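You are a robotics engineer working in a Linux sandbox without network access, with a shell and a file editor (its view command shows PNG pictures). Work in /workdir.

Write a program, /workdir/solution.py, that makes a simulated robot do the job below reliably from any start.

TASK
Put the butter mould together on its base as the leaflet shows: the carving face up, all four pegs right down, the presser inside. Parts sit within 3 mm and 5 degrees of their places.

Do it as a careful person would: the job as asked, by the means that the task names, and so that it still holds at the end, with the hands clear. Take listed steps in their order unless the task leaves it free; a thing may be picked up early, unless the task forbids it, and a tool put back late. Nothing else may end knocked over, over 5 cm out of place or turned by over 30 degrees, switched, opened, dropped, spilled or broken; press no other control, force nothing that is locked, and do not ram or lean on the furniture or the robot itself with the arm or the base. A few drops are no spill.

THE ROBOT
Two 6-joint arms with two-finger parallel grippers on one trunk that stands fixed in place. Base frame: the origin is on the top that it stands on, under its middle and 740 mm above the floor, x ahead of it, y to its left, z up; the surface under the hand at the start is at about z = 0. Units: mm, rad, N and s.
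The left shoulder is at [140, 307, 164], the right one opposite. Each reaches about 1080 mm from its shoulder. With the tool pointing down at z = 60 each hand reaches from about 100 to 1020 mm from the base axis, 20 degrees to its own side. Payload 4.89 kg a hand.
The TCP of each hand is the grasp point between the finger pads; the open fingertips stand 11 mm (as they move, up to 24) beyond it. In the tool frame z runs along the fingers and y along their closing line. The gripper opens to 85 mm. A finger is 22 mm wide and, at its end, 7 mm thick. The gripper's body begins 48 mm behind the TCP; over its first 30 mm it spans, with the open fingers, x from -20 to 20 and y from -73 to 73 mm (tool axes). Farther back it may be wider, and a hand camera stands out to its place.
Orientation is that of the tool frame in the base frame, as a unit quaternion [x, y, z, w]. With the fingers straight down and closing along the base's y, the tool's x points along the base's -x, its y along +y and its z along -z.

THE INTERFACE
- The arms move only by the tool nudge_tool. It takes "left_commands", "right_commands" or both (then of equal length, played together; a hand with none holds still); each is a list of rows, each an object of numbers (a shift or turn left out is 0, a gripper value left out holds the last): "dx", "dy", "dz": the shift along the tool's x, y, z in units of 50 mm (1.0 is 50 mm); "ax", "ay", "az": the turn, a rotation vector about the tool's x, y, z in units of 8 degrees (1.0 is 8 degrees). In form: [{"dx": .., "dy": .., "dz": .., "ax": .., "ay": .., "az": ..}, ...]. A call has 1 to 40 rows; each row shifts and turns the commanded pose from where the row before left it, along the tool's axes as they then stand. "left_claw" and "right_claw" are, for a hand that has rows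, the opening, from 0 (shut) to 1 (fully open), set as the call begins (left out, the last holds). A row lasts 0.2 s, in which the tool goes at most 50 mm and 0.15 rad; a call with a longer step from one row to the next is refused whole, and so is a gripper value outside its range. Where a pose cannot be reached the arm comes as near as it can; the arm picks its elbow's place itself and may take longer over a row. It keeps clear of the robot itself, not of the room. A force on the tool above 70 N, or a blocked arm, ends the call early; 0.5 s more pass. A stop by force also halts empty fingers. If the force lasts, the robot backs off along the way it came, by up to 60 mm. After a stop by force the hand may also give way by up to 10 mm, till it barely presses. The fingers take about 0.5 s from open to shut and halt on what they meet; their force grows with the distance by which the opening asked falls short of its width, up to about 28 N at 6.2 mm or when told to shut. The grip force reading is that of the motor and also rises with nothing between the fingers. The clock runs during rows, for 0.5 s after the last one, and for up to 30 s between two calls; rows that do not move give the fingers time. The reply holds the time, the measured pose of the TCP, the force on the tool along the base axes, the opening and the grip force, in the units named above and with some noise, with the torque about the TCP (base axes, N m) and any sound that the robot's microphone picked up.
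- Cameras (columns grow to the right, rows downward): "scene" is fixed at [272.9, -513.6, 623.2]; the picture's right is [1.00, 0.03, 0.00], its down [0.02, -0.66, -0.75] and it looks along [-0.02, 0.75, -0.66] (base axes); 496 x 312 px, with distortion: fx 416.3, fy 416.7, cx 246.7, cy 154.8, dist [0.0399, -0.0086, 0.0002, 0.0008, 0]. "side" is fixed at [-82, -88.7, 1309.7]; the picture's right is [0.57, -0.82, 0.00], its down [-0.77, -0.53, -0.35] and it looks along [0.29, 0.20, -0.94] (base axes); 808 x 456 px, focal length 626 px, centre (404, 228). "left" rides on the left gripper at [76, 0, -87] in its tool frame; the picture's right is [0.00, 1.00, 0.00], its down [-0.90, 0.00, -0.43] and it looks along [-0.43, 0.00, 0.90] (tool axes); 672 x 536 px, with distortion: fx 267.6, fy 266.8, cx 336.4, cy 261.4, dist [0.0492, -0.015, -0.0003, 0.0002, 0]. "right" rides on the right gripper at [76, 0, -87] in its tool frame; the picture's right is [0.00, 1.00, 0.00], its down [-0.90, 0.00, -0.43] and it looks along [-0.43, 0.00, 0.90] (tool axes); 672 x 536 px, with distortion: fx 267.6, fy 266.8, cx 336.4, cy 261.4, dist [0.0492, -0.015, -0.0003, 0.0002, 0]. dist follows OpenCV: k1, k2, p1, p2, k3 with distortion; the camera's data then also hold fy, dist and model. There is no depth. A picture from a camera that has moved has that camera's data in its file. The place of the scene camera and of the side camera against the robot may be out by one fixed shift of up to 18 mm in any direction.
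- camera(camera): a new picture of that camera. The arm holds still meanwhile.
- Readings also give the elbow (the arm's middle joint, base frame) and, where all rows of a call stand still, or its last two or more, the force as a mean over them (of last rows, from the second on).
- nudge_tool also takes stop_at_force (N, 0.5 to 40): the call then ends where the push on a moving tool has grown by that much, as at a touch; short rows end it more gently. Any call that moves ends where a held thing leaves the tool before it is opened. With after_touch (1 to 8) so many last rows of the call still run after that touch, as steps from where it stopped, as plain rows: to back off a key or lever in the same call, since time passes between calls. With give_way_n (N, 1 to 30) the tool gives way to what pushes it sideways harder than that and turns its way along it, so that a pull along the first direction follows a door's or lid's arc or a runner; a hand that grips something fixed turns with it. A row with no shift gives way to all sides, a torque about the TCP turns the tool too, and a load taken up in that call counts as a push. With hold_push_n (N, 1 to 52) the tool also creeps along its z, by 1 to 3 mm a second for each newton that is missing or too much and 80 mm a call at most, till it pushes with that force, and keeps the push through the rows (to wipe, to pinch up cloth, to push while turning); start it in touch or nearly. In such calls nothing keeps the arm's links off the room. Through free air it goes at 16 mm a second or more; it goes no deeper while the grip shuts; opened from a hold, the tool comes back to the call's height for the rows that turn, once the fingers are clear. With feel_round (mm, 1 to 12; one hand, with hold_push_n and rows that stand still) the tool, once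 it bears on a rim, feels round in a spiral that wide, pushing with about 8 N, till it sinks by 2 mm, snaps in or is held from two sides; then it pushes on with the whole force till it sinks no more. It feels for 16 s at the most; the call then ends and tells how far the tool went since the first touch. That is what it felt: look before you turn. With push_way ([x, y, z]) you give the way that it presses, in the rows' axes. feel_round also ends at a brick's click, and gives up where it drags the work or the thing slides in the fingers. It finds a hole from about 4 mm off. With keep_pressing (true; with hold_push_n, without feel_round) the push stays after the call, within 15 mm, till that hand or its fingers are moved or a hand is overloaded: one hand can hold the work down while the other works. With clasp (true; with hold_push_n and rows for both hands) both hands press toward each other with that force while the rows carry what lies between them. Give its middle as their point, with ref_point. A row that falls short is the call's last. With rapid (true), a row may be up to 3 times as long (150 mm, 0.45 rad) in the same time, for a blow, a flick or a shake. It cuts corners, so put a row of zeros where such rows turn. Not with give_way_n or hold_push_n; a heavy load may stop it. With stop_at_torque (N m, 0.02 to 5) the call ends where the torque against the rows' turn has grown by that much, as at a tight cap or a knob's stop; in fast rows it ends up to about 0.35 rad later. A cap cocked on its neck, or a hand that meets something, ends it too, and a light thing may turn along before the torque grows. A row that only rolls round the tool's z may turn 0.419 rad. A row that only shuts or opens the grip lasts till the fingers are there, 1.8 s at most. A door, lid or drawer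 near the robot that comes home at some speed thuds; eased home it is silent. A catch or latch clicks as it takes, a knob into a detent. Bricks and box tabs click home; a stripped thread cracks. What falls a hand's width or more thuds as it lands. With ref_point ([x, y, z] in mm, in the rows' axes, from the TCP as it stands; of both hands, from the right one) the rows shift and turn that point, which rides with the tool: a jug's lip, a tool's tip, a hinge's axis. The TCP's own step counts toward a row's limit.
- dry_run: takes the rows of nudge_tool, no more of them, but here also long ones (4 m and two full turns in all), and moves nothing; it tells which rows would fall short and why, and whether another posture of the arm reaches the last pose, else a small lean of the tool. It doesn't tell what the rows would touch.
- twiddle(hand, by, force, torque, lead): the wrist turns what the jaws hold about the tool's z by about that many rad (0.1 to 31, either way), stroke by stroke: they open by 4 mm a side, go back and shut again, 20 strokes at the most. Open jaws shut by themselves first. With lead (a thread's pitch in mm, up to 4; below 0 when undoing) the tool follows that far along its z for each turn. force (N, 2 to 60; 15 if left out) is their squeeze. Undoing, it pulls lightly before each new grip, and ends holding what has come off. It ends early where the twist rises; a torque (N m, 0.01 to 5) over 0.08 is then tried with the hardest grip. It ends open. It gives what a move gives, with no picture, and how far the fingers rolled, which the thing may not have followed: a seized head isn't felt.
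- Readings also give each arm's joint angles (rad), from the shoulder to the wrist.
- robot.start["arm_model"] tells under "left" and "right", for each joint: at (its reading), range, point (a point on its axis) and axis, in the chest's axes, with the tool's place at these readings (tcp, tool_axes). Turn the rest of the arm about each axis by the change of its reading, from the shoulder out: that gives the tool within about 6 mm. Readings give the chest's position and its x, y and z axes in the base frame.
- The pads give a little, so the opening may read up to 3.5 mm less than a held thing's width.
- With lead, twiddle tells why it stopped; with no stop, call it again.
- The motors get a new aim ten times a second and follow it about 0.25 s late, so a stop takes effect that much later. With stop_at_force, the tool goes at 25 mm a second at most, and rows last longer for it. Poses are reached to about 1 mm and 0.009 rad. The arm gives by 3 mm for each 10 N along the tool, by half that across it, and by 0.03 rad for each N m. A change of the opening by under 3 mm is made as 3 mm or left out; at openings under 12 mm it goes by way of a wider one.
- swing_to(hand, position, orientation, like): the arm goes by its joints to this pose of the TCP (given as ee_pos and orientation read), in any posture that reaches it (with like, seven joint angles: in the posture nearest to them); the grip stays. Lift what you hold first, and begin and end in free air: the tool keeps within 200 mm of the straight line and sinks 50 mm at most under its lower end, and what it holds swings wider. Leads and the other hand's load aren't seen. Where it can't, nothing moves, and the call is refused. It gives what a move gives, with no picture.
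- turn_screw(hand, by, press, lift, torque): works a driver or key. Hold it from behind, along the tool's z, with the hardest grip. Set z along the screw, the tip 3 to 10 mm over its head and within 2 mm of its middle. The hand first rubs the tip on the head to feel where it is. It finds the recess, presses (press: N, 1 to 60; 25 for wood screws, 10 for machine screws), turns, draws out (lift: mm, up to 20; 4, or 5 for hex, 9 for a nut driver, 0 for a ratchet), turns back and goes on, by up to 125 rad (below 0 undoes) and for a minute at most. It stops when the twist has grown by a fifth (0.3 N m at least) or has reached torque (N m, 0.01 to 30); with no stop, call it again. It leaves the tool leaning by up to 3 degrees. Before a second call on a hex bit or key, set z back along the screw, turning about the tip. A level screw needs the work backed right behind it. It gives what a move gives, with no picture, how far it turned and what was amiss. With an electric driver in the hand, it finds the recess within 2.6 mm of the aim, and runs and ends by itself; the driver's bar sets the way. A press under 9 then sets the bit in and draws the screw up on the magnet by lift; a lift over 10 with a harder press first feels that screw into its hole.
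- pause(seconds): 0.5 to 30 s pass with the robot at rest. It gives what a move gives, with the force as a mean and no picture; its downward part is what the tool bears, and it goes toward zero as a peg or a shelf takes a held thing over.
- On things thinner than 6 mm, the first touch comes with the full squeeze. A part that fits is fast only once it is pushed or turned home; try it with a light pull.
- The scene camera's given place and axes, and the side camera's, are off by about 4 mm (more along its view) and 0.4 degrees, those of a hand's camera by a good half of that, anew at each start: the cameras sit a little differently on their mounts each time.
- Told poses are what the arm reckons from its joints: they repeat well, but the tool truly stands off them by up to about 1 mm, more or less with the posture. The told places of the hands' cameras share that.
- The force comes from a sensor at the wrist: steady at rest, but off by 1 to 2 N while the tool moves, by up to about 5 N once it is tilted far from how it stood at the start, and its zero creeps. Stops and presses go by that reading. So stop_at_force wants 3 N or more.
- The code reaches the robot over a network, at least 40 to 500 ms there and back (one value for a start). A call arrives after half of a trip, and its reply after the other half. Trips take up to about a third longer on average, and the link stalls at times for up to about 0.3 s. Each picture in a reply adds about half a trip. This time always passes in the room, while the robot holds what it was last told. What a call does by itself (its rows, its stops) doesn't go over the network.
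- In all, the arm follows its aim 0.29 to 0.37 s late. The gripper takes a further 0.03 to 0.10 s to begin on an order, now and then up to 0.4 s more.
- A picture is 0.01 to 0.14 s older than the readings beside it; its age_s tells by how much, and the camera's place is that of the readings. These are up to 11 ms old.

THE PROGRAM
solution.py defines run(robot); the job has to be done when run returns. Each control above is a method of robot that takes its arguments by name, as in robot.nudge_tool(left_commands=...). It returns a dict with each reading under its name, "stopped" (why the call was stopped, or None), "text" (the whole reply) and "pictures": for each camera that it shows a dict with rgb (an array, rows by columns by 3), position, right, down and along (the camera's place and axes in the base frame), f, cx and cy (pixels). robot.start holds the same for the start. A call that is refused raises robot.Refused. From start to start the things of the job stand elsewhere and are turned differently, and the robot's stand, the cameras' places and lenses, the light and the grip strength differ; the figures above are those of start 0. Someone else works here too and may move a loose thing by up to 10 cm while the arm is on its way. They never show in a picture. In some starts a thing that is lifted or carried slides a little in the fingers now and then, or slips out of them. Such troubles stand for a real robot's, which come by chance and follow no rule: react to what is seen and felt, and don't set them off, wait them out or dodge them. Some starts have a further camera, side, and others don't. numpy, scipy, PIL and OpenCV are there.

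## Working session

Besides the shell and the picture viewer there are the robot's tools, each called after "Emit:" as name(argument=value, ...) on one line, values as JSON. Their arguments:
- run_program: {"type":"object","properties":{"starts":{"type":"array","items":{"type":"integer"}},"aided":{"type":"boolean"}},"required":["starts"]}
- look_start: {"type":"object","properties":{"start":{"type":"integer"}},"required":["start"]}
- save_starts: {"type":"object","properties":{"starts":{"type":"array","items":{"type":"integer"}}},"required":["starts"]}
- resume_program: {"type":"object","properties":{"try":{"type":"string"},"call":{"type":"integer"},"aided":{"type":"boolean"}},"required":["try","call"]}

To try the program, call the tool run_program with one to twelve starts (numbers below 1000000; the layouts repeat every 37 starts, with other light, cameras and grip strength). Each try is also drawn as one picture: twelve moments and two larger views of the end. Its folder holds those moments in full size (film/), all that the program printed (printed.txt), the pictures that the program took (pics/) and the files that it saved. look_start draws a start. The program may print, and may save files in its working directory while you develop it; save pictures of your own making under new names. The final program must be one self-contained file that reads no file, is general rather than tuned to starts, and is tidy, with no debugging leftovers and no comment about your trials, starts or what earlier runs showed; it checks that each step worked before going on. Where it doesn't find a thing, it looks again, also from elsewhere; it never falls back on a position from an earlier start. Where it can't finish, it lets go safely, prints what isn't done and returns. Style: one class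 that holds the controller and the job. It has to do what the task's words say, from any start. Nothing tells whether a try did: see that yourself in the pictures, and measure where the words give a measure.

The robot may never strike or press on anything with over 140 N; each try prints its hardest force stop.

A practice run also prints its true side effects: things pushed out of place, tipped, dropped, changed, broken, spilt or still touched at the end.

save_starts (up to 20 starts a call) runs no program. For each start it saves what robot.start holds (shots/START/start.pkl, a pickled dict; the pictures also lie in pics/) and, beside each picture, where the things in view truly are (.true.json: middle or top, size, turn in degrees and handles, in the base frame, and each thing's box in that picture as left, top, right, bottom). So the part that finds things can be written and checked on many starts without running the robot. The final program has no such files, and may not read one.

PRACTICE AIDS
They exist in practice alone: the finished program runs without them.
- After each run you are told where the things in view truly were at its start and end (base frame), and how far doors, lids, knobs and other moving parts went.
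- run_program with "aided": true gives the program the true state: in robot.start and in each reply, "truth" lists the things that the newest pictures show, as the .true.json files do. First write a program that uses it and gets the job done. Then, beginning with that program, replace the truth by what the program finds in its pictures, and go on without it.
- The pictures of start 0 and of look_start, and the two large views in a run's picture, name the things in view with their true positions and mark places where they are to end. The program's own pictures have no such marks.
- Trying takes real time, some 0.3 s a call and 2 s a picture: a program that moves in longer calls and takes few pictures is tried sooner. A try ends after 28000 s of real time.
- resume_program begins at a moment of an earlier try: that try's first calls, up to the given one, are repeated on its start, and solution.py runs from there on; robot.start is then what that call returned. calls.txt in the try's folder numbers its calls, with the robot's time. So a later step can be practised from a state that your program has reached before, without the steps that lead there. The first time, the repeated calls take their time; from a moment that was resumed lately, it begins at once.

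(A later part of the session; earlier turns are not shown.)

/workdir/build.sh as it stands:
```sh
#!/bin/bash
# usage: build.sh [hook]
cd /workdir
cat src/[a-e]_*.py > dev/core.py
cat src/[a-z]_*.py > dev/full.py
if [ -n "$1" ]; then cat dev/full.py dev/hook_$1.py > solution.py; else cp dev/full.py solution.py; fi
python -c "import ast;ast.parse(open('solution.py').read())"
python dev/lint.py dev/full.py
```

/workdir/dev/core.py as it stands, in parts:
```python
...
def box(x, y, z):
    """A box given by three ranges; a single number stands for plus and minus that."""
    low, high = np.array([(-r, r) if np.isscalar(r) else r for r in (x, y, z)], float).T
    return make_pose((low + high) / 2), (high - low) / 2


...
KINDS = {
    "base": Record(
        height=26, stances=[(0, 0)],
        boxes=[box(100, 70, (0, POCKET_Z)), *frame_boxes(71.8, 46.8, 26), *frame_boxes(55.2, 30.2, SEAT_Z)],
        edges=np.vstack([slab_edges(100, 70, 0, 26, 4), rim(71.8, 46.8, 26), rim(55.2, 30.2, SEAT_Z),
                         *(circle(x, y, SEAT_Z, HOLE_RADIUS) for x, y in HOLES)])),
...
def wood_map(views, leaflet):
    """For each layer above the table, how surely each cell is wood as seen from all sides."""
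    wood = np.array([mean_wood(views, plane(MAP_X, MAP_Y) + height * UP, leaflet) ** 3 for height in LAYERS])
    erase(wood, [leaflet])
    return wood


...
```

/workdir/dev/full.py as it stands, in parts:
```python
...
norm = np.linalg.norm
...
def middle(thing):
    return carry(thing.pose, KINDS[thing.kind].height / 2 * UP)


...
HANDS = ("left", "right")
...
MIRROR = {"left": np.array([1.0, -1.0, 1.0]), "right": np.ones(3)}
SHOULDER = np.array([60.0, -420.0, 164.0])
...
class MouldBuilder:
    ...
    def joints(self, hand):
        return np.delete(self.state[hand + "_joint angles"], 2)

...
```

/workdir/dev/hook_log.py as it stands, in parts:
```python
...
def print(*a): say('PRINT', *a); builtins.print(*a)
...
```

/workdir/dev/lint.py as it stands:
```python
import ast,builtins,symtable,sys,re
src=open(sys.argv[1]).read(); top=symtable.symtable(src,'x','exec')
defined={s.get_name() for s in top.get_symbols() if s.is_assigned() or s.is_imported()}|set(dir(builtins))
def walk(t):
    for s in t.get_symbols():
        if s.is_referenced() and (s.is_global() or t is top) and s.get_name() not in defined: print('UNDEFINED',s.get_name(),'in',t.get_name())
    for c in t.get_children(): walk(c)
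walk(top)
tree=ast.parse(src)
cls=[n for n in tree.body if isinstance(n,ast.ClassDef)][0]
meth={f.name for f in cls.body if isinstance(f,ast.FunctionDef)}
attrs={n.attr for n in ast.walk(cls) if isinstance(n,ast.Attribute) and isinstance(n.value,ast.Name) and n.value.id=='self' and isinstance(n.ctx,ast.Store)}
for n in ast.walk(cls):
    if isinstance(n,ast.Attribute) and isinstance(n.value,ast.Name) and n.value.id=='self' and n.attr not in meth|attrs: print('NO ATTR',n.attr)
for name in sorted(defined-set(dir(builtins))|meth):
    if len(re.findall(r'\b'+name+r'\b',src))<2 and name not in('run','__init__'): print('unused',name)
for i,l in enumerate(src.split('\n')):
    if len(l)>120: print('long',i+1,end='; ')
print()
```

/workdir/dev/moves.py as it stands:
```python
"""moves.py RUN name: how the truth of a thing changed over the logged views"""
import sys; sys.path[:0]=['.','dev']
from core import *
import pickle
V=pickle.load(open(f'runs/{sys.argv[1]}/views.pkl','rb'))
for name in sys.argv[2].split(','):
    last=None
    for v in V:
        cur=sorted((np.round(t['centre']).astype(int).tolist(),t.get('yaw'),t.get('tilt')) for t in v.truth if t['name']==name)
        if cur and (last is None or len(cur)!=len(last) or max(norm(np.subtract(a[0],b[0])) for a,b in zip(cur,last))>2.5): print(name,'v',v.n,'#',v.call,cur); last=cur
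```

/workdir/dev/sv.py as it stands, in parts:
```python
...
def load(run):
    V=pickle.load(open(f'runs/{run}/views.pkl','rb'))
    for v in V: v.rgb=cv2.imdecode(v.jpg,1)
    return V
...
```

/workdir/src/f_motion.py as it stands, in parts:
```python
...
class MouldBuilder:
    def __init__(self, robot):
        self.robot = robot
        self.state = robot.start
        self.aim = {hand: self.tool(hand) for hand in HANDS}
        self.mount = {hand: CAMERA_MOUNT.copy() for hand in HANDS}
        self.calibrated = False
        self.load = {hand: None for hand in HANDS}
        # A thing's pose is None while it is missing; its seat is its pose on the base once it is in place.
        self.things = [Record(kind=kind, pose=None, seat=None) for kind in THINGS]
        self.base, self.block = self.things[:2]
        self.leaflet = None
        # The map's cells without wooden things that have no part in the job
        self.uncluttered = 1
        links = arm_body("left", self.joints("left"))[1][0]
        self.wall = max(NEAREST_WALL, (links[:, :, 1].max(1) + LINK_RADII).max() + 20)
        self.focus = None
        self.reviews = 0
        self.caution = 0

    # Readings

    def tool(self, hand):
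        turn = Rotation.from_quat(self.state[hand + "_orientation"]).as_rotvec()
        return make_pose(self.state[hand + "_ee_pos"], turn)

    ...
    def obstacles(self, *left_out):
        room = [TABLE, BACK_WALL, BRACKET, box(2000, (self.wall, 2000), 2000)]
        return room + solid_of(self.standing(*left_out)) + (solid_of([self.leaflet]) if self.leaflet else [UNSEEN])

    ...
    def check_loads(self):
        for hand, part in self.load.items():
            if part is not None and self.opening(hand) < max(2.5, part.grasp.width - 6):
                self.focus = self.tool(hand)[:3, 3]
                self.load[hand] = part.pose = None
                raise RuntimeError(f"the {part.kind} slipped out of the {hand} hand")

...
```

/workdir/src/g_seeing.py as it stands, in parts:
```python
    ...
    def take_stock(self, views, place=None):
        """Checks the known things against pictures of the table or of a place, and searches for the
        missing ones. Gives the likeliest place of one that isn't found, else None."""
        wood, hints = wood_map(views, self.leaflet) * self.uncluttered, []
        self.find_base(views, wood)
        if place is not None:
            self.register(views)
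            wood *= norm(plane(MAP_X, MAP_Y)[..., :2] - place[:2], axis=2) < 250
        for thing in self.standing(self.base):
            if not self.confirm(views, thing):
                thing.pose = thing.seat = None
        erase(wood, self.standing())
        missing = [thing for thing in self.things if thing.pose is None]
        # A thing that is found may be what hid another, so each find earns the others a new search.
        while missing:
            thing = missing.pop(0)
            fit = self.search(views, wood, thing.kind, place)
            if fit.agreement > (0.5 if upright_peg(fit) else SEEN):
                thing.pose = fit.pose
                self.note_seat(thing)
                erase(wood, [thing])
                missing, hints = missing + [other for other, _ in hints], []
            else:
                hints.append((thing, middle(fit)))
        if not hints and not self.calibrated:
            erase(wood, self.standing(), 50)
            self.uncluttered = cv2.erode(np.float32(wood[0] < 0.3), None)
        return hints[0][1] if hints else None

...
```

View /workdir/a.jpg

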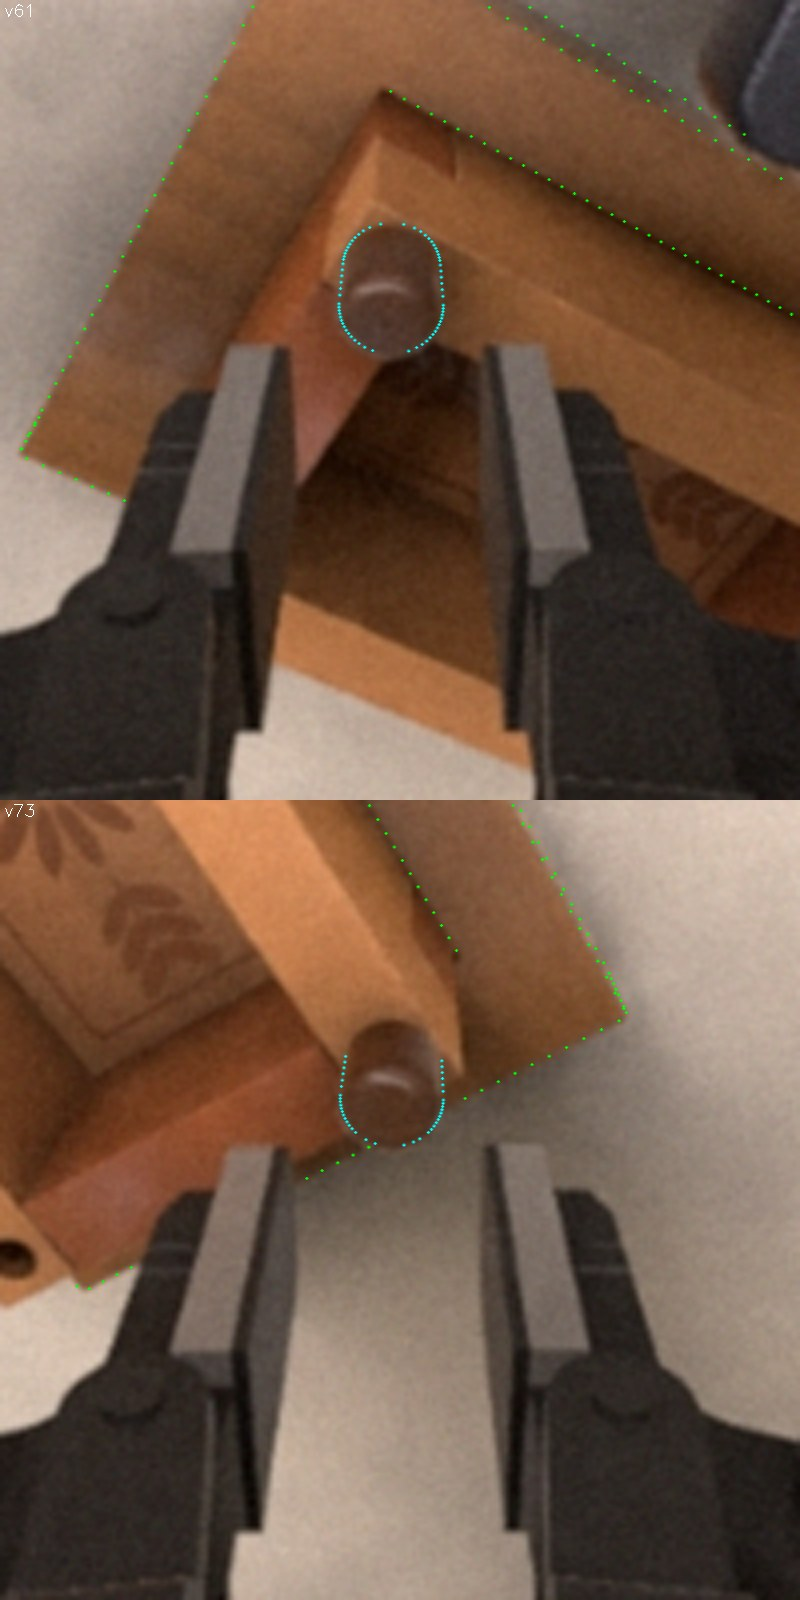

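```bash
cd /workdir && grep -l "leant on" runs/*/log.txt; grep -h "leant on" runs/*/log.txt | head; ls runs/039_start113; sed -n 312,322p runs/039_start113/calls.txt | cut -c1-300; python - <<'E'
import sys; sys.path[:0]=['.','dev']
from full import *
import pickle
np.set_printoptions(suppress=True,precision=2,linewidth=200)
V=pickle.load(open('runs/039_start113/views.pkl','rb'));S=pickle.load(open('runs/039_start113/stocks.pkl','rb'))
for i in (96,97,98): print(V[i].hand, V[i].joints)
s=S[-1]; print(s.leaflet.pose)
for t in s.things: print(t.kind, None if t.pose is None else middle(t))
E
```

```text
runs/023_start2/log.txt
runs/023_start7/log.txt
runs/030_start45/log.txt
runs/039_start113/log.txt
      TEXT the right upper arm leant on something, up to 11 N
      TEXT the right upper arm leant on something, up to 10 N
      TEXT the right upper arm leant on something, up to 10 N
      TEXT the right upper arm leant on something, up to 6 N
      TEXT the right upper arm leant on something, up to 4 N
      TEXT the right upper arm leant on something, up to 10 N
      TEXT the right upper arm leant on something, up to 7 N
      TEXT the right upper arm leant on something, up to 5 N
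      TEXT the left upper arm leant on something, up to 6 N | heard: thud
      TEXT the right upper arm leant on something, up to 80 N | hardest press of base, trunk or arm so far: 78 N
calls.txt
film
film.png
log.txt
pics
printed.txt
solution.py
stocks.pkl
views.pkl
312 731.2 s nudge_tool
313 735.4 s nudge_tool
314 735.8 s camera
315 742.9 s nudge_tool
316 747.4 s nudge_tool
317 747.8 s camera
318 756.1 s nudge_tool
319 758.4 s nudge_tool
320 761.8 s nudge_tool
321 767.9 s nudge_tool
322 768.2 s camera
left {'left': array([1.22, 0.09, 1.83, 1.92, 1.57, 1.22]), 'right': array([ 1.61, -0.3 ,  0.65,  0.35,  1.58,  0.02])}
right {'left': array([-0.81, -0.3 ,  0.65,  0.35,  1.57, -0.01]), 'right': array([ 1.4 , -0.61,  2.33,  1.73,  1.58,  0.35])}
left {'left': array([-0.35, -0.59,  1.97,  1.38,  1.57, -1.92]), 'right': array([-0.81, -0.3 ,  0.65,  0.35,  1.57, -0.  ])}
[[ -0.03   1.     0.   499.  ]
 [ -1.    -0.03  -0.    48.5 ]
 [ -0.     0.     1.     0.  ]
 [  0.     0.     0.     1.  ]]
base [164.01   2.04  12.86]
peg block [ 352.64 -203.58   17.63]
presser [163.36   2.54  72.84]
plate [164.38   2.57  25.56]
side board [201.01  -4.74  49.8 ]
side board [126.79   9.24  49.31]
end board [175.86  64.37  49.17]
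end board [151.81 -59.1   49.28]
peg [214.1   57.29  52.44]
peg [189.42 -66.52  53.43]
peg [114.99 -51.9   53.29]
peg [138.9   71.95  53.18]
```

```bash
cd /workdir && sed -n 755,778p runs/039_start113/log.txt | cut -c1-200; grep -n "SEARCH presser\|SEARCH peg block\|refit peg block" runs/039_start113/log.txt; python dev/moves.py 039_start113 "presser" | tail -12; python dev/sv.py 039_start113 95 96 97 99 100 -n
```

```text
    fit v92 peg a0.82 n39 at [213.73  56.85  11.52] step [-0.46  0.   -0.61  0.    0.29 -0.  ]
    RIVAL peg a0.82->0.80 n61 [-1.47  0.33  2.36  1.2   0.96  0.  ]
    SEAT peg [1.94 1.75 1.74] True
    fit v92 base a0.90 n149 at [163.9    2.1    0.11] step [-0.    0.   -0.    0.01  0.    0.  ]
  #301 t709.3 l rows3  pos [213.3  56.7 143.7] F [ 0.5 -1.  -1.4] w 22.4 g 0 
FETCH presser
TAKE left presser w32 c0.0 tilt0
TRAVEL left
  #302 t712.8 r rows11  pos [ -77.3 -314.9  696.1] F [-0.2  1.1 -0.6] w 0.0 g 22 
  #303 t716.4 l rows13  pos [  85.8 -247.9  141.5] F [-0.1 -0.5 -0.9] w 22.4 g 0 
  #304 t718.3 l rows4 {'left_cl': 0.49} pos [  85.9 -247.8  141.5] F [-0.1 -0.5 -0.7] w 42.4 g 0 
  #305 look v93
    fit v93 presser a0.78 n188 at [  86.   -247.07   -0.41] step [ 0.95  0.66  0.03 -0.01  0.14  0.1 ]
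  #306 t720.7 l rows4  pos [  86.5 -247.2  118.5] F [-0.6 -0.4 -0.9] w 42.4 g 0 
  #307 look v94
    fit v94 presser a0.74 n196 at [  85.95 -247.44   -0.39] step [-0.13 -0.35  0.01 -0.02  0.05 -0.07]
  #308 t722.9 l rows3  pos [  86.3 -247.1  113. ] F [-0.4 -0.7 -1.3] w 42.4 g 0 
  #309 t726.4 l rows12 {'stop_at': 5.0} pos [  86.5 -247.8   83.1] F [-0.8 -0.5 -0.5] w 42.4 g 0 
  #310 t728.4 l rows4 {'left_cl': 0.0} pos [  86.6 -247.8   83.1] F [ 0.  -0.8 -0.3] w 31.7 g 28 
  #311 look v95
    fit v95 presser a0.80 n162 at [  86.35 -247.54   -0.46] step [ 0.19 -0.01 -0.06 -0.3  -0.26  0.04]
  #312 t731.2 l rows12  pos [  86.9 -247.7  164.5] F [ 0.2 -0.5 -1.5] w 0.0 g 22 in row 8 (left hand): the held thing left the tool; the comman
PRINT the presser slipped out of the left hand
REVIEW
48:    SEARCH peg block a0.85 m1.28 at [ 352.56 -203.56   17.77] up [-0. -0.  1.]
49:    SEARCH presser a0.85 m1.31 at [  85.43 -247.27   41.54] up [0. 0. 1.]
107:    refit peg block a0.90 n541 at [ 352.27 -203.04   18.22] step [ 0.53  0.34  0.47 -0.06 -0.07 -0.02]
532:    refit peg block a0.86 n399 at [ 353.28 -203.81   17.94] step [-0.69 -1.06 -0.28  0.    0.02  0.3 ]
631:    refit peg block a0.86 n578 at [ 352.6  -203.86   18.5 ] step [-0.13  0.68  0.57  0.04  0.06 -0.23]
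855:    refit peg block a0.87 n2272 at [ 352.64 -203.58   17.63] step [ 0.28 -0.03 -0.87 -0.04  0.02  0.  ]
877:    SEARCH presser a0.87 m1.33 at [ 236.19 -440.31   41.04] up [0. 0. 1.]
987:    refit peg block a0.87 n619 at [ 353.19 -204.18   17.64] step [-0.57 -0.6   0.   -0.01  0.05 -0.04]
```

View /workdir/a.jpg

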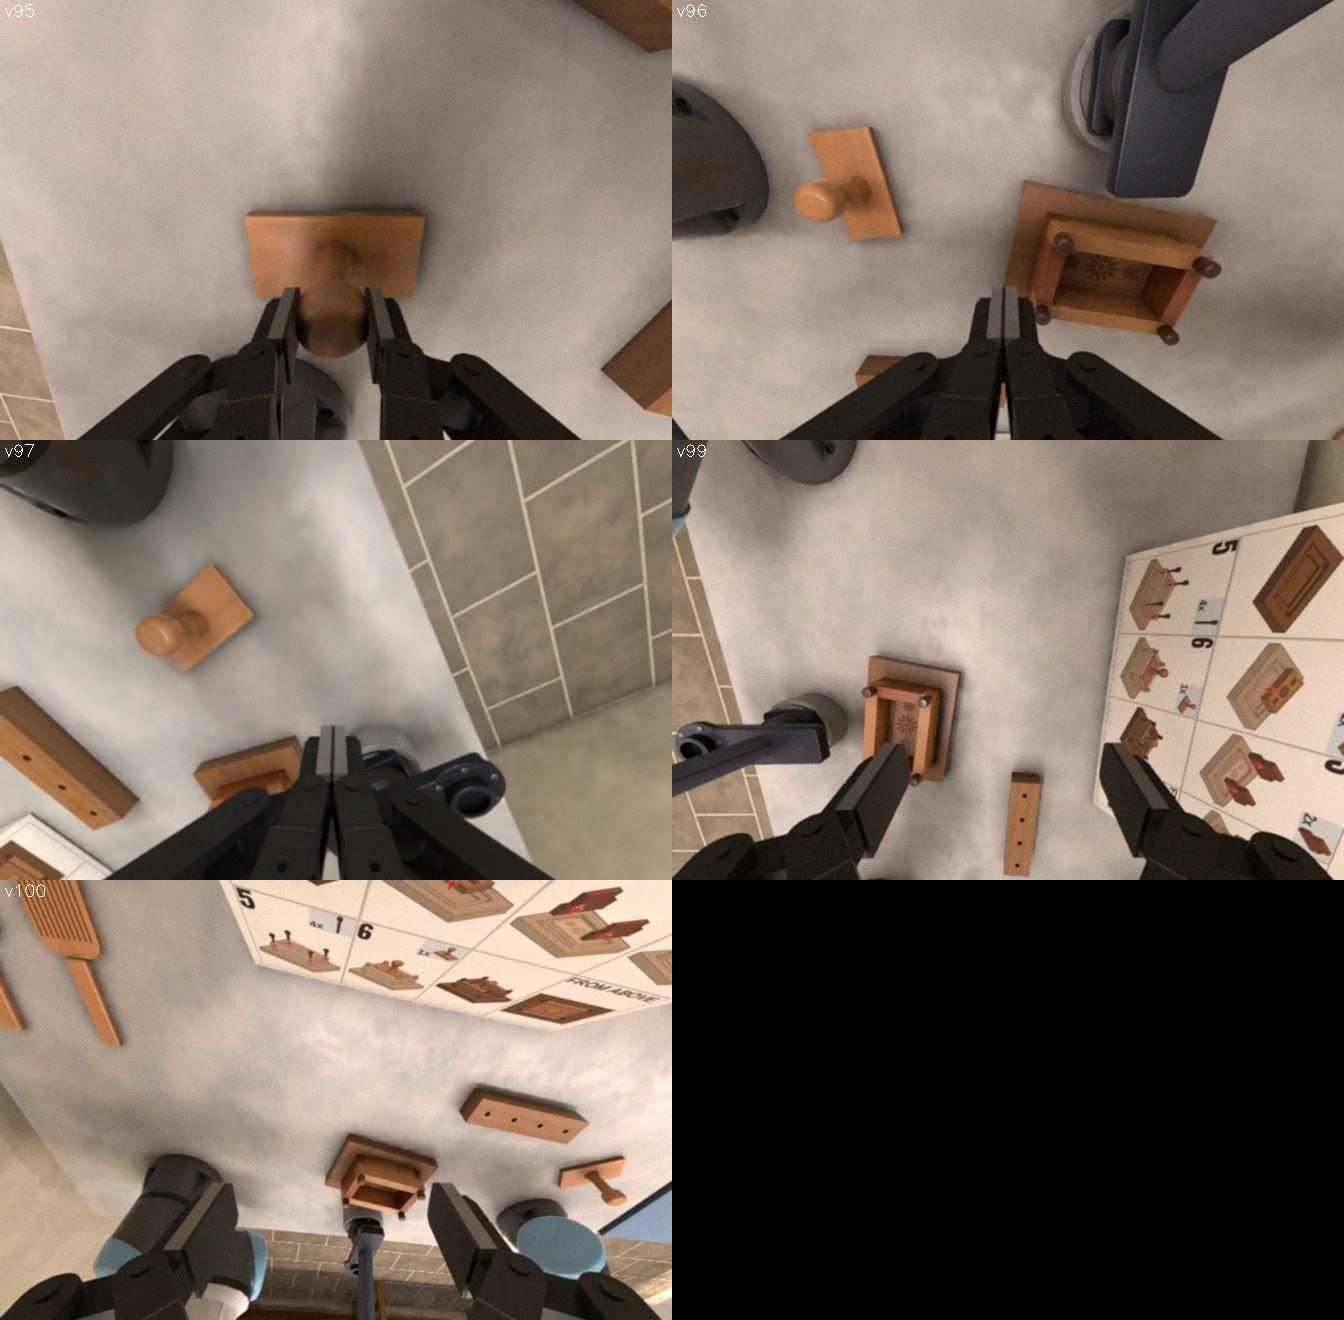

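```bash
cd /workdir && cat dev/moves.py; python - <<'E'
import sys; sys.path[:0]=['.','dev']
from full import *
import pickle, glob, json
np.set_printoptions(suppress=True,precision=2,linewidth=200)
V=pickle.load(open('runs/039_start113/views.pkl','rb'))
last=None
for v in V:
    for t in v.truth or []:
        if 'presser' in t['name']:
            p=np.array(t.get('middle') or t.get('top'))
            if last is None or norm(p-last)>3: print(v.n,v.call,t['name'],p, v.joints['right'][0])
            last=p
print([ (v.n, round(v.joints['right'][0],2), round(v.joints['left'][0],2)) for v in V[:13]])
E
ls shots | head -50 | tr '\n' ' '; sed -n 1,30p runs/039_start113/log.txt | cut -c1-120
```

```text
"""moves.py RUN name: how the truth of a thing changed over the logged views"""
import sys; sys.path[:0]=['.','dev']
from core import *
import pickle
V=pickle.load(open(f'runs/{sys.argv[1]}/views.pkl','rb'))
for name in sys.argv[2].split(','):
    last=None
    for v in V:
        cur=sorted((np.round(t['centre']).astype(int).tolist(),t.get('yaw'),t.get('tilt')) for t in v.truth if t['name']==name)
        if cur and (last is None or len(cur)!=len(last) or max(norm(np.subtract(a[0],b[0])) for a,b in zip(cur,last))>2.5): print(name,'v',v.n,'#',v.call,cur); last=cur
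0 6 butter presser None -0.805
0 1 10 11 12 13 14 15 16 17 18 19 2 20 21 22 23 24 25 26 27 28 29 3 30 31 32 33 34 35 36 4 5 6 7 8 9 REVIEW
SURVEY
  #1 t1.4 l rows3  pos [558.2  59.2 350.1] F [-0.7 -0.1 -0.7] w 85.3 g 0 
  #2 t3.2 r rows4  pos [ 363.7 -393.2  350.3] F [-0.1  0.2 -0.2] w 85.3 g 0 
  #3 t4.9 l rows4 {'left_cl': 1.0} pos [558.1  59.2 350. ] F [-0.5 -0.1 -1. ] w 85.3 g 0 
PARK right
  #4 t8.9 r rows15  pos [ 232.  -405.2  696. ] F [-0.2 -0.4  0.1] w 85.3 g 0 
TRAVEL left
  #5 t14.3 l rows22  pos [340.1 380.4 349.8] F [-0.3  0.5 -0.9] w 85.3 g 0 
  #6 look v0
TRAVEL left
  #7 t18.3 l rows12  pos [329.8  99.9 350.2] F [-1.   0.4 -0.2] w 85.3 g 0 
  #8 look v1
TRAVEL left
  #9 t23.5 l rows18  pos [480.2 150.3 350.3] F [-0.8  0.1  0.4] w 85.3 g 0 
  #10 look v2
TRAVEL left
  #11 t30.7 l rows28  pos [229.8 119.9 350. ] F [ 0.1  0.  -0.9] w 85.3 g 0 
  #12 look v3
TRAVEL left
  #13 t34.3 l rows10  pos [329.5 329.4 350.5] F [-0.1 -0.5  0.2] w 85.3 g 0 
  #14 look v4
TRAVEL left
  #15 t41.1 l rows26  pos [200.   60.1 380. ] F [-1.3  0.3 -0.6] w 85.3 g 0 
  #16 look v5
  #17 t43.5 r rows4 {'right_c': 1.0} pos [ 232.1 -405.2  696. ] F [-0.3 -0.1  0. ] w 85.3 g 0 
PARK left
  #18 t51.7 l rows36  pos [231.1 404.4 695.9] F [-0.1  0.1 -1.1] w 85.3 g 0 
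TRAVEL right
  #19 t57.7 r rows25  pos [ 340.1 -380.   350. ] F [-0.1  0.1  1. ] w 85.3 g 0 Traceback (most recent call last):
  File "<stdin>", line 11, in <module>
TypeError: unsupported operand type(s) for -: 'NoneType' and 'NoneType'
```

```bash
cd /workdir && python dev/moves.py 039_start113 "butter presser"; python - <<'E'
import sys; sys.path[:0]=['.','dev']
from full import *
import pickle, glob, json
np.set_printoptions(suppress=True,precision=2,linewidth=200)
V=pickle.load(open('runs/039_start113/views.pkl','rb'))
print([ (v.n, round(float(v.joints['right'][0]),2), round(float(v.joints['left'][0]),2)) for v in V[:13]])
for s in range(37):
    d={}
    for f in glob.glob(f'shots/{s}/pics/*.true.json')+glob.glob(f'shots/{s}/*.true.json'):
        j=json.load(open(f)); j=j if isinstance(j,list) else j.get('things',j)
        for t in j:
            if 'presser' in t['name']: d=t
    st=pickle.load(open(f'shots/{s}/start.pkl','rb'))
    if d:
        c=np.array(d['centre']); print(s,c, 'dist to shoulders', [round(float(norm(c[:2]-SHOULDER[:2]*MIRROR[h][:2]))) for h in HANDS], [round(st[h+'_joint angles'][0],2) for h in HANDS])
E
```

```text
butter presser v 0 # 6 [([85, -247, 42], 13.0, 0)]
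butter presser v 96 # 314 [([84, -252, 42], 6.0, 0)]
butter presser v 98 # 322 [([236, -439, 42], -58.0, 0)]
butter presser v 113 # 360 [([165, 3, 162], -101.0, 0)]
butter presser v 114 # 362 [([165, 3, 140], -101.0, 1)]
butter presser v 115 # 368 [([165, 2, 111], -101.0, 1)]
butter presser v 116 # 371 [([164, 3, 74], -101.0, 1)]
[(0, -0.81, -0.36), (1, -0.81, 0.63), (2, -0.81, 0.25), (3, -0.81, 0.65), (4, -0.81, -0.14), (5, -0.81, 0.9), (6, -0.35, -0.8), (7, 0.63, -0.8), (8, 0.24, -0.8), (9, 0.66, -0.8), (10, -0.14, -0.8), (11, 0.9, -0.8), (12, 1.18, -2.21)]
0 [164. -69.  42.] dist to shoulders [500, 366] [-0.61, 0.61]
1 [ 324. -356.   42.] dist to shoulders [820, 272] [0.41, -0.17]
2 [  85. -247.   42.] dist to shoulders [667, 175] [0.41, -0.46]
3 [ 210. -165.   42.] dist to shoulders [604, 296] [0.18, 0.11]
4 [  86. -115.   42.] dist to shoulders [536, 306] [-0.01, 0.2]
5 [ 304. -101.   42.] dist to shoulders [575, 402] [-0.11, 0.32]
6 [252. -50.  42.] dist to shoulders [508, 417] [0.05, 0.23]
7 [ 200. -404.   42.] dist to shoulders [836, 141] [0.64, -0.76]
8 [ 320. -251.   42.] dist to shoulders [720, 310] [0.36, -0.28]
9 [ 209. -204.   42.] dist to shoulders [642, 262] [0.19, -0.03]
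10 [ 299. -194.   42.] dist to shoulders [659, 329] [0.03, 0.14]
11 [ 221. -441.   42.] dist to shoulders [876, 162] [0.57, -0.64]
12 [ 248. -110.   42.] dist to shoulders [562, 363] [0.15, 0.05]
13 [ 236. -198.   42.] dist to shoulders [643, 283] [0.36, -0.34]
14 [ 144. -245.   42.] dist to shoulders [670, 194] [-0.26, 0.37]
15 [ 230. -436.   42.] dist to shoulders [873, 171] [0.53, -0.59]
16 [ 166. -180.   42.] dist to shoulders [609, 262] [-0.1, 0.28]
17 [ 234. -165.   42.] dist to shoulders [610, 309] [-0.07, 0.26]
18 [ 407. -342.   42.] dist to shoulders [837, 356] [0.39, -0.45]
19 [ 336. -455.   42.] dist to shoulders [917, 278] [0.73, -0.52]
20 [ 125. -205.   42.] dist to shoulders [628, 225] [-0.14, 0.37]
21 [ 224. -437.   42.] dist to shoulders [873, 165] [0.55, -0.6]
22 [ 206. -365.   42.] dist to shoulders [798, 156] [0.4, -0.31]
23 [ 213. -332.   42.] dist to shoulders [767, 177] [0.27, -0.21]
24 [ 215. -192.   42.] dist to shoulders [631, 276] [0.19, 0.14]
25 [ 179. -119.   42.] dist to shoulders [552, 324] [-0.01, 0.3]
26 [ 204. -212.   42.] dist to shoulders [648, 253] [-0.08, 0.25]
27 [ 182. -197.   42.] dist to shoulders [629, 254] [0.03, 0.21]
28 [ 320. -328.   42.] dist to shoulders [792, 276] [0.35, -0.25]
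29 [ 201. -225.   42.] dist to shoulders [660, 241] [0.02, 0.28]
30 [ 221. -272.   42.] dist to shoulders [710, 219] [0.36, -0.1]
31 [ 343. -480.   42.] dist to shoulders [943, 289] [0.69, -0.67]
32 [ 210. -181.   42.] dist to shoulders [619, 282] [0.32, -0.37]
33 [ 112. -105.   42.] dist to shoulders [528, 319] [0.04, 0.1]
34 [ 327. -283.   42.] dist to shoulders [752, 300] [-0.02, 0.3]
35 [ 216. -345.   42.] dist to shoulders [781, 173] [0.51, -0.41]
36 [ 274. -218.   42.] dist to shoulders [673, 294] [0.19, 0.12]
```

```bash
cd /workdir && python - <<'E'
import sys; sys.path[:0]=['dev']; from ed import *
f='src/f_motion.py'
sub(f,"""        self.focus = None
        self.reviews = 0
""","""        self.focus = None
        # The space under a hand that has lost its load, which is kept clear till it has been looked at
        self.drop_zone = []
        self.reviews = 0
""")
sub(f,"""BRACKET, box(2000, (self.wall, 2000), 2000)]""","""BRACKET, box(2000, (self.wall, 2000), 2000), *self.drop_zone]""")
sub(f,"""                self.focus = self.tool(hand)[:3, 3]
""","""                self.focus = self.tool(hand)[:3, 3]
                self.drop_zone = [box(*(self.focus[:2, None] + (-40, 40)), KINDS[part.kind].height)]
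""")
f='src/g_seeing.py'
sub(f,"""        wood, hints = wood_map(views, self.leaflet) * self.uncluttered, []
""","""        wood, hints, self.drop_zone = wood_map(views, self.leaflet) * self.uncluttered, [], []
""")
E
sed -n 44,135p runs/039_start115/log.txt | cut -c1-170 | grep -v "refit\|TRAVEL"; python dev/moves.py 039_start115 "butter presser,carved plate,pattern plate" | head; python - <<'E'
import pickle,sys; sys.path[:0]=['.','dev']
from core import *
V=pickle.load(open('runs/039_start115/views.pkl','rb')); print({t['name'] for t in V[0].truth})
E
```

```text
  #29 t83.5 r rows26  pos [199.9 -59.6 380.1] F [ 0.6 -0.3 -0.3] w 85.1 g 0 
  #30 look v11
STOCK views [0, 1, 2, 3, 4, 5, 6, 7, 8, 9, 10, 11]
    SEARCH peg block a0.90 m1.32 at [398.82 -64.49  18.57] up [-0. -0.  1.]
    SEARCH presser a0.89 m1.36 at [  85.59 -115.04   42.68] up [ 0. -0.  1.]
    SEARCH plate a0.95 m1.39 at [ 42.01 244.9    7.22] up [-0.  0.  1.]
    SEARCH side board a0.91 m1.26 at [297.25 333.28  28.3 ] up [-0. -0.  1.]
    SEARCH side board a0.93 m1.24 at [320.91 464.45  27.99] up [-0. -0.  1.]
    SEARCH end board a0.92 m1.34 at [267.39 -25.82  28.09] up [-0. -0.  1.]
    SEARCH end board a0.91 m1.28 at [113.84 100.47  28.16] up [ 0. -0.  1.]
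    SEARCH peg a0.94 m1.34 at [ 390.31 -139.03   49.15] up [-0. -0.  1.]
    SEARCH peg a0.88 m1.28 at [396.02 -89.32  49.01] up [-0. -0.  1.]
    SEARCH peg a0.88 m1.28 at [401.63 -39.49  49.13] up [-0. -0.  1.]
    SEARCH peg a0.86 m1.26 at [407.32  10.17  49.12] up [-0. -0.  1.]
   took 27 s missing [] undone ['plate', 'end board', 'side board', 'peg', 'presser'] wall 595.0
FETCH plate
RELAYS plate
TAKE left plate w59 c13.5 tilt45
PRINT the left arm finds no way
REVIEW
ROUND [ 42.01 244.9    7.52]
  #31 t118.5 l rows18  pos [ 38.9 248.7 695.7] F [-0.7  0.5  0.7] w 85.1 g 0 
  #32 t122.9 r rows17  pos [-185.9  200.8  330.4] F [ 0.4 -0.4  0. ] w 85.1 g 0 
  #33 look v12
  #34 t129.2 r rows24  pos [133.1 127.8 209.8] F [-0.1  0.1  0.2] w 85.1 g 0 
  #35 look v13
  #36 t138.7 r rows40  pos [186.7 260.4 210.7] F [ 0.  -0.4 -0.3] w 85.1 g 0 
  #37 t140.7 r rows5  pos [188.8 266.1 209.6] F [ 0.  -0.3 -0.2] w 85.1 g 0 
  #38 look v14
STOCK views [12, 13, 14]
   took 0 s missing [] undone ['plate', 'end board', 'side board', 'peg', 'presser'] wall 595.0
FETCH plate
RELAYS plate
TAKE left plate w59 c6.0 tilt45
  #39 t164.5 r rows33  pos [ 233.  -404.4  696.2] F [ 0.3 -0.5  0.2] w 85.1 g 0 
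  #40 t172.5 l rows35  pos [ 39.9 239.9 142.9] F [-1.6  1.   0.7] w 85.1 g 0 
  #41 t174.5 l rows4 {'left_cl': 0.81} pos [ 39.9 239.9 142.9] F [-1.4  1.   0.8] w 69.1 g 0 
  #42 look v15
    fit v15 end board a0.00 n0 at [114.   100.16   1.46] step [ 0. -0.  0.  0. -0. -0.]
    fit v15 plate a0.80 n158 at [ 43.36 244.76   0.34] step [ 0.52 -1.14 -1.3   0.01  0.01  0.56]
  #43 t177.4 l rows7  pos [ 40.7 240.7  46.4] F [-1.9  1.3  0.9] w 69.1 g 0 
  #44 look v16
    fit v16 plate a0.07 n137 at [ 44.16 244.19   0.34] step [-0.16 -0.97 -0.01  0.   -0.    0.83]
PRINT the plate isn't where it was
REVIEW
  #45 t179.7 l rows4 {'left_cl': 0.86} pos [ 40.7 240.7  46.5] F [-1.8  1.5  0.9] w 73.3 g 0 
  #46 t181.5 l rows4 {'stop_at': 15} pos [ 36.3 230.1  57.5] F [-2.1  1.3  0.5] w 73.3 g 0 
      TEXT left hand out of reach, approached as far as the arm can: row 3 (row 3: the arm would meet the robot's body; short by 9.0 mm and 0.0 rad)
  #47 t183.3 l rows4 {'stop_at': 15} pos [ 36.3 230.1  57.5] F [-1.9  1.2  0.7] w 73.3 g 0 
  #48 t185.8 l rows8  pos [ 36.3 230.4 137.9] F [-1.9  1.1  0.8] w 73.3 g 0 
ROUND [ 43.34 244.76   7.34]
butter presser v 0 # 6 [([86, -115, 42], 4.0, 0)]
butter presser v 130 # 418 [([316, 163, 160], 12.0, 0)]
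butter presser v 131 # 420 [([317, 162, 139], 11.0, 0)]
butter presser v 132 # 426 [([317, 162, 110], 12.0, 0)]
butter presser v 133 # 429 [([317, 162, 74], 12.0, 0)]
carved plate v 0 # 6 [([43, 245, 7], 63.0, 0)]
carved plate v 16 # 44 [([-26, 249, 7], 59.0, 0)]
carved plate v 38 # 105 [([316, 160, 124], 12.0, 0)]
carved plate v 39 # 107 [([316, 160, 47], 12.0, 0)]
carved plate v 40 # 113 [([317, 161, 25], 12.0, 0)]
{'corner peg', 'leaflet', 'carved plate', 'butter presser', 'mould base', 'side board', 'end board'}
```

```bash
cd /workdir && ./build.sh log
```

```text
(no output)
```

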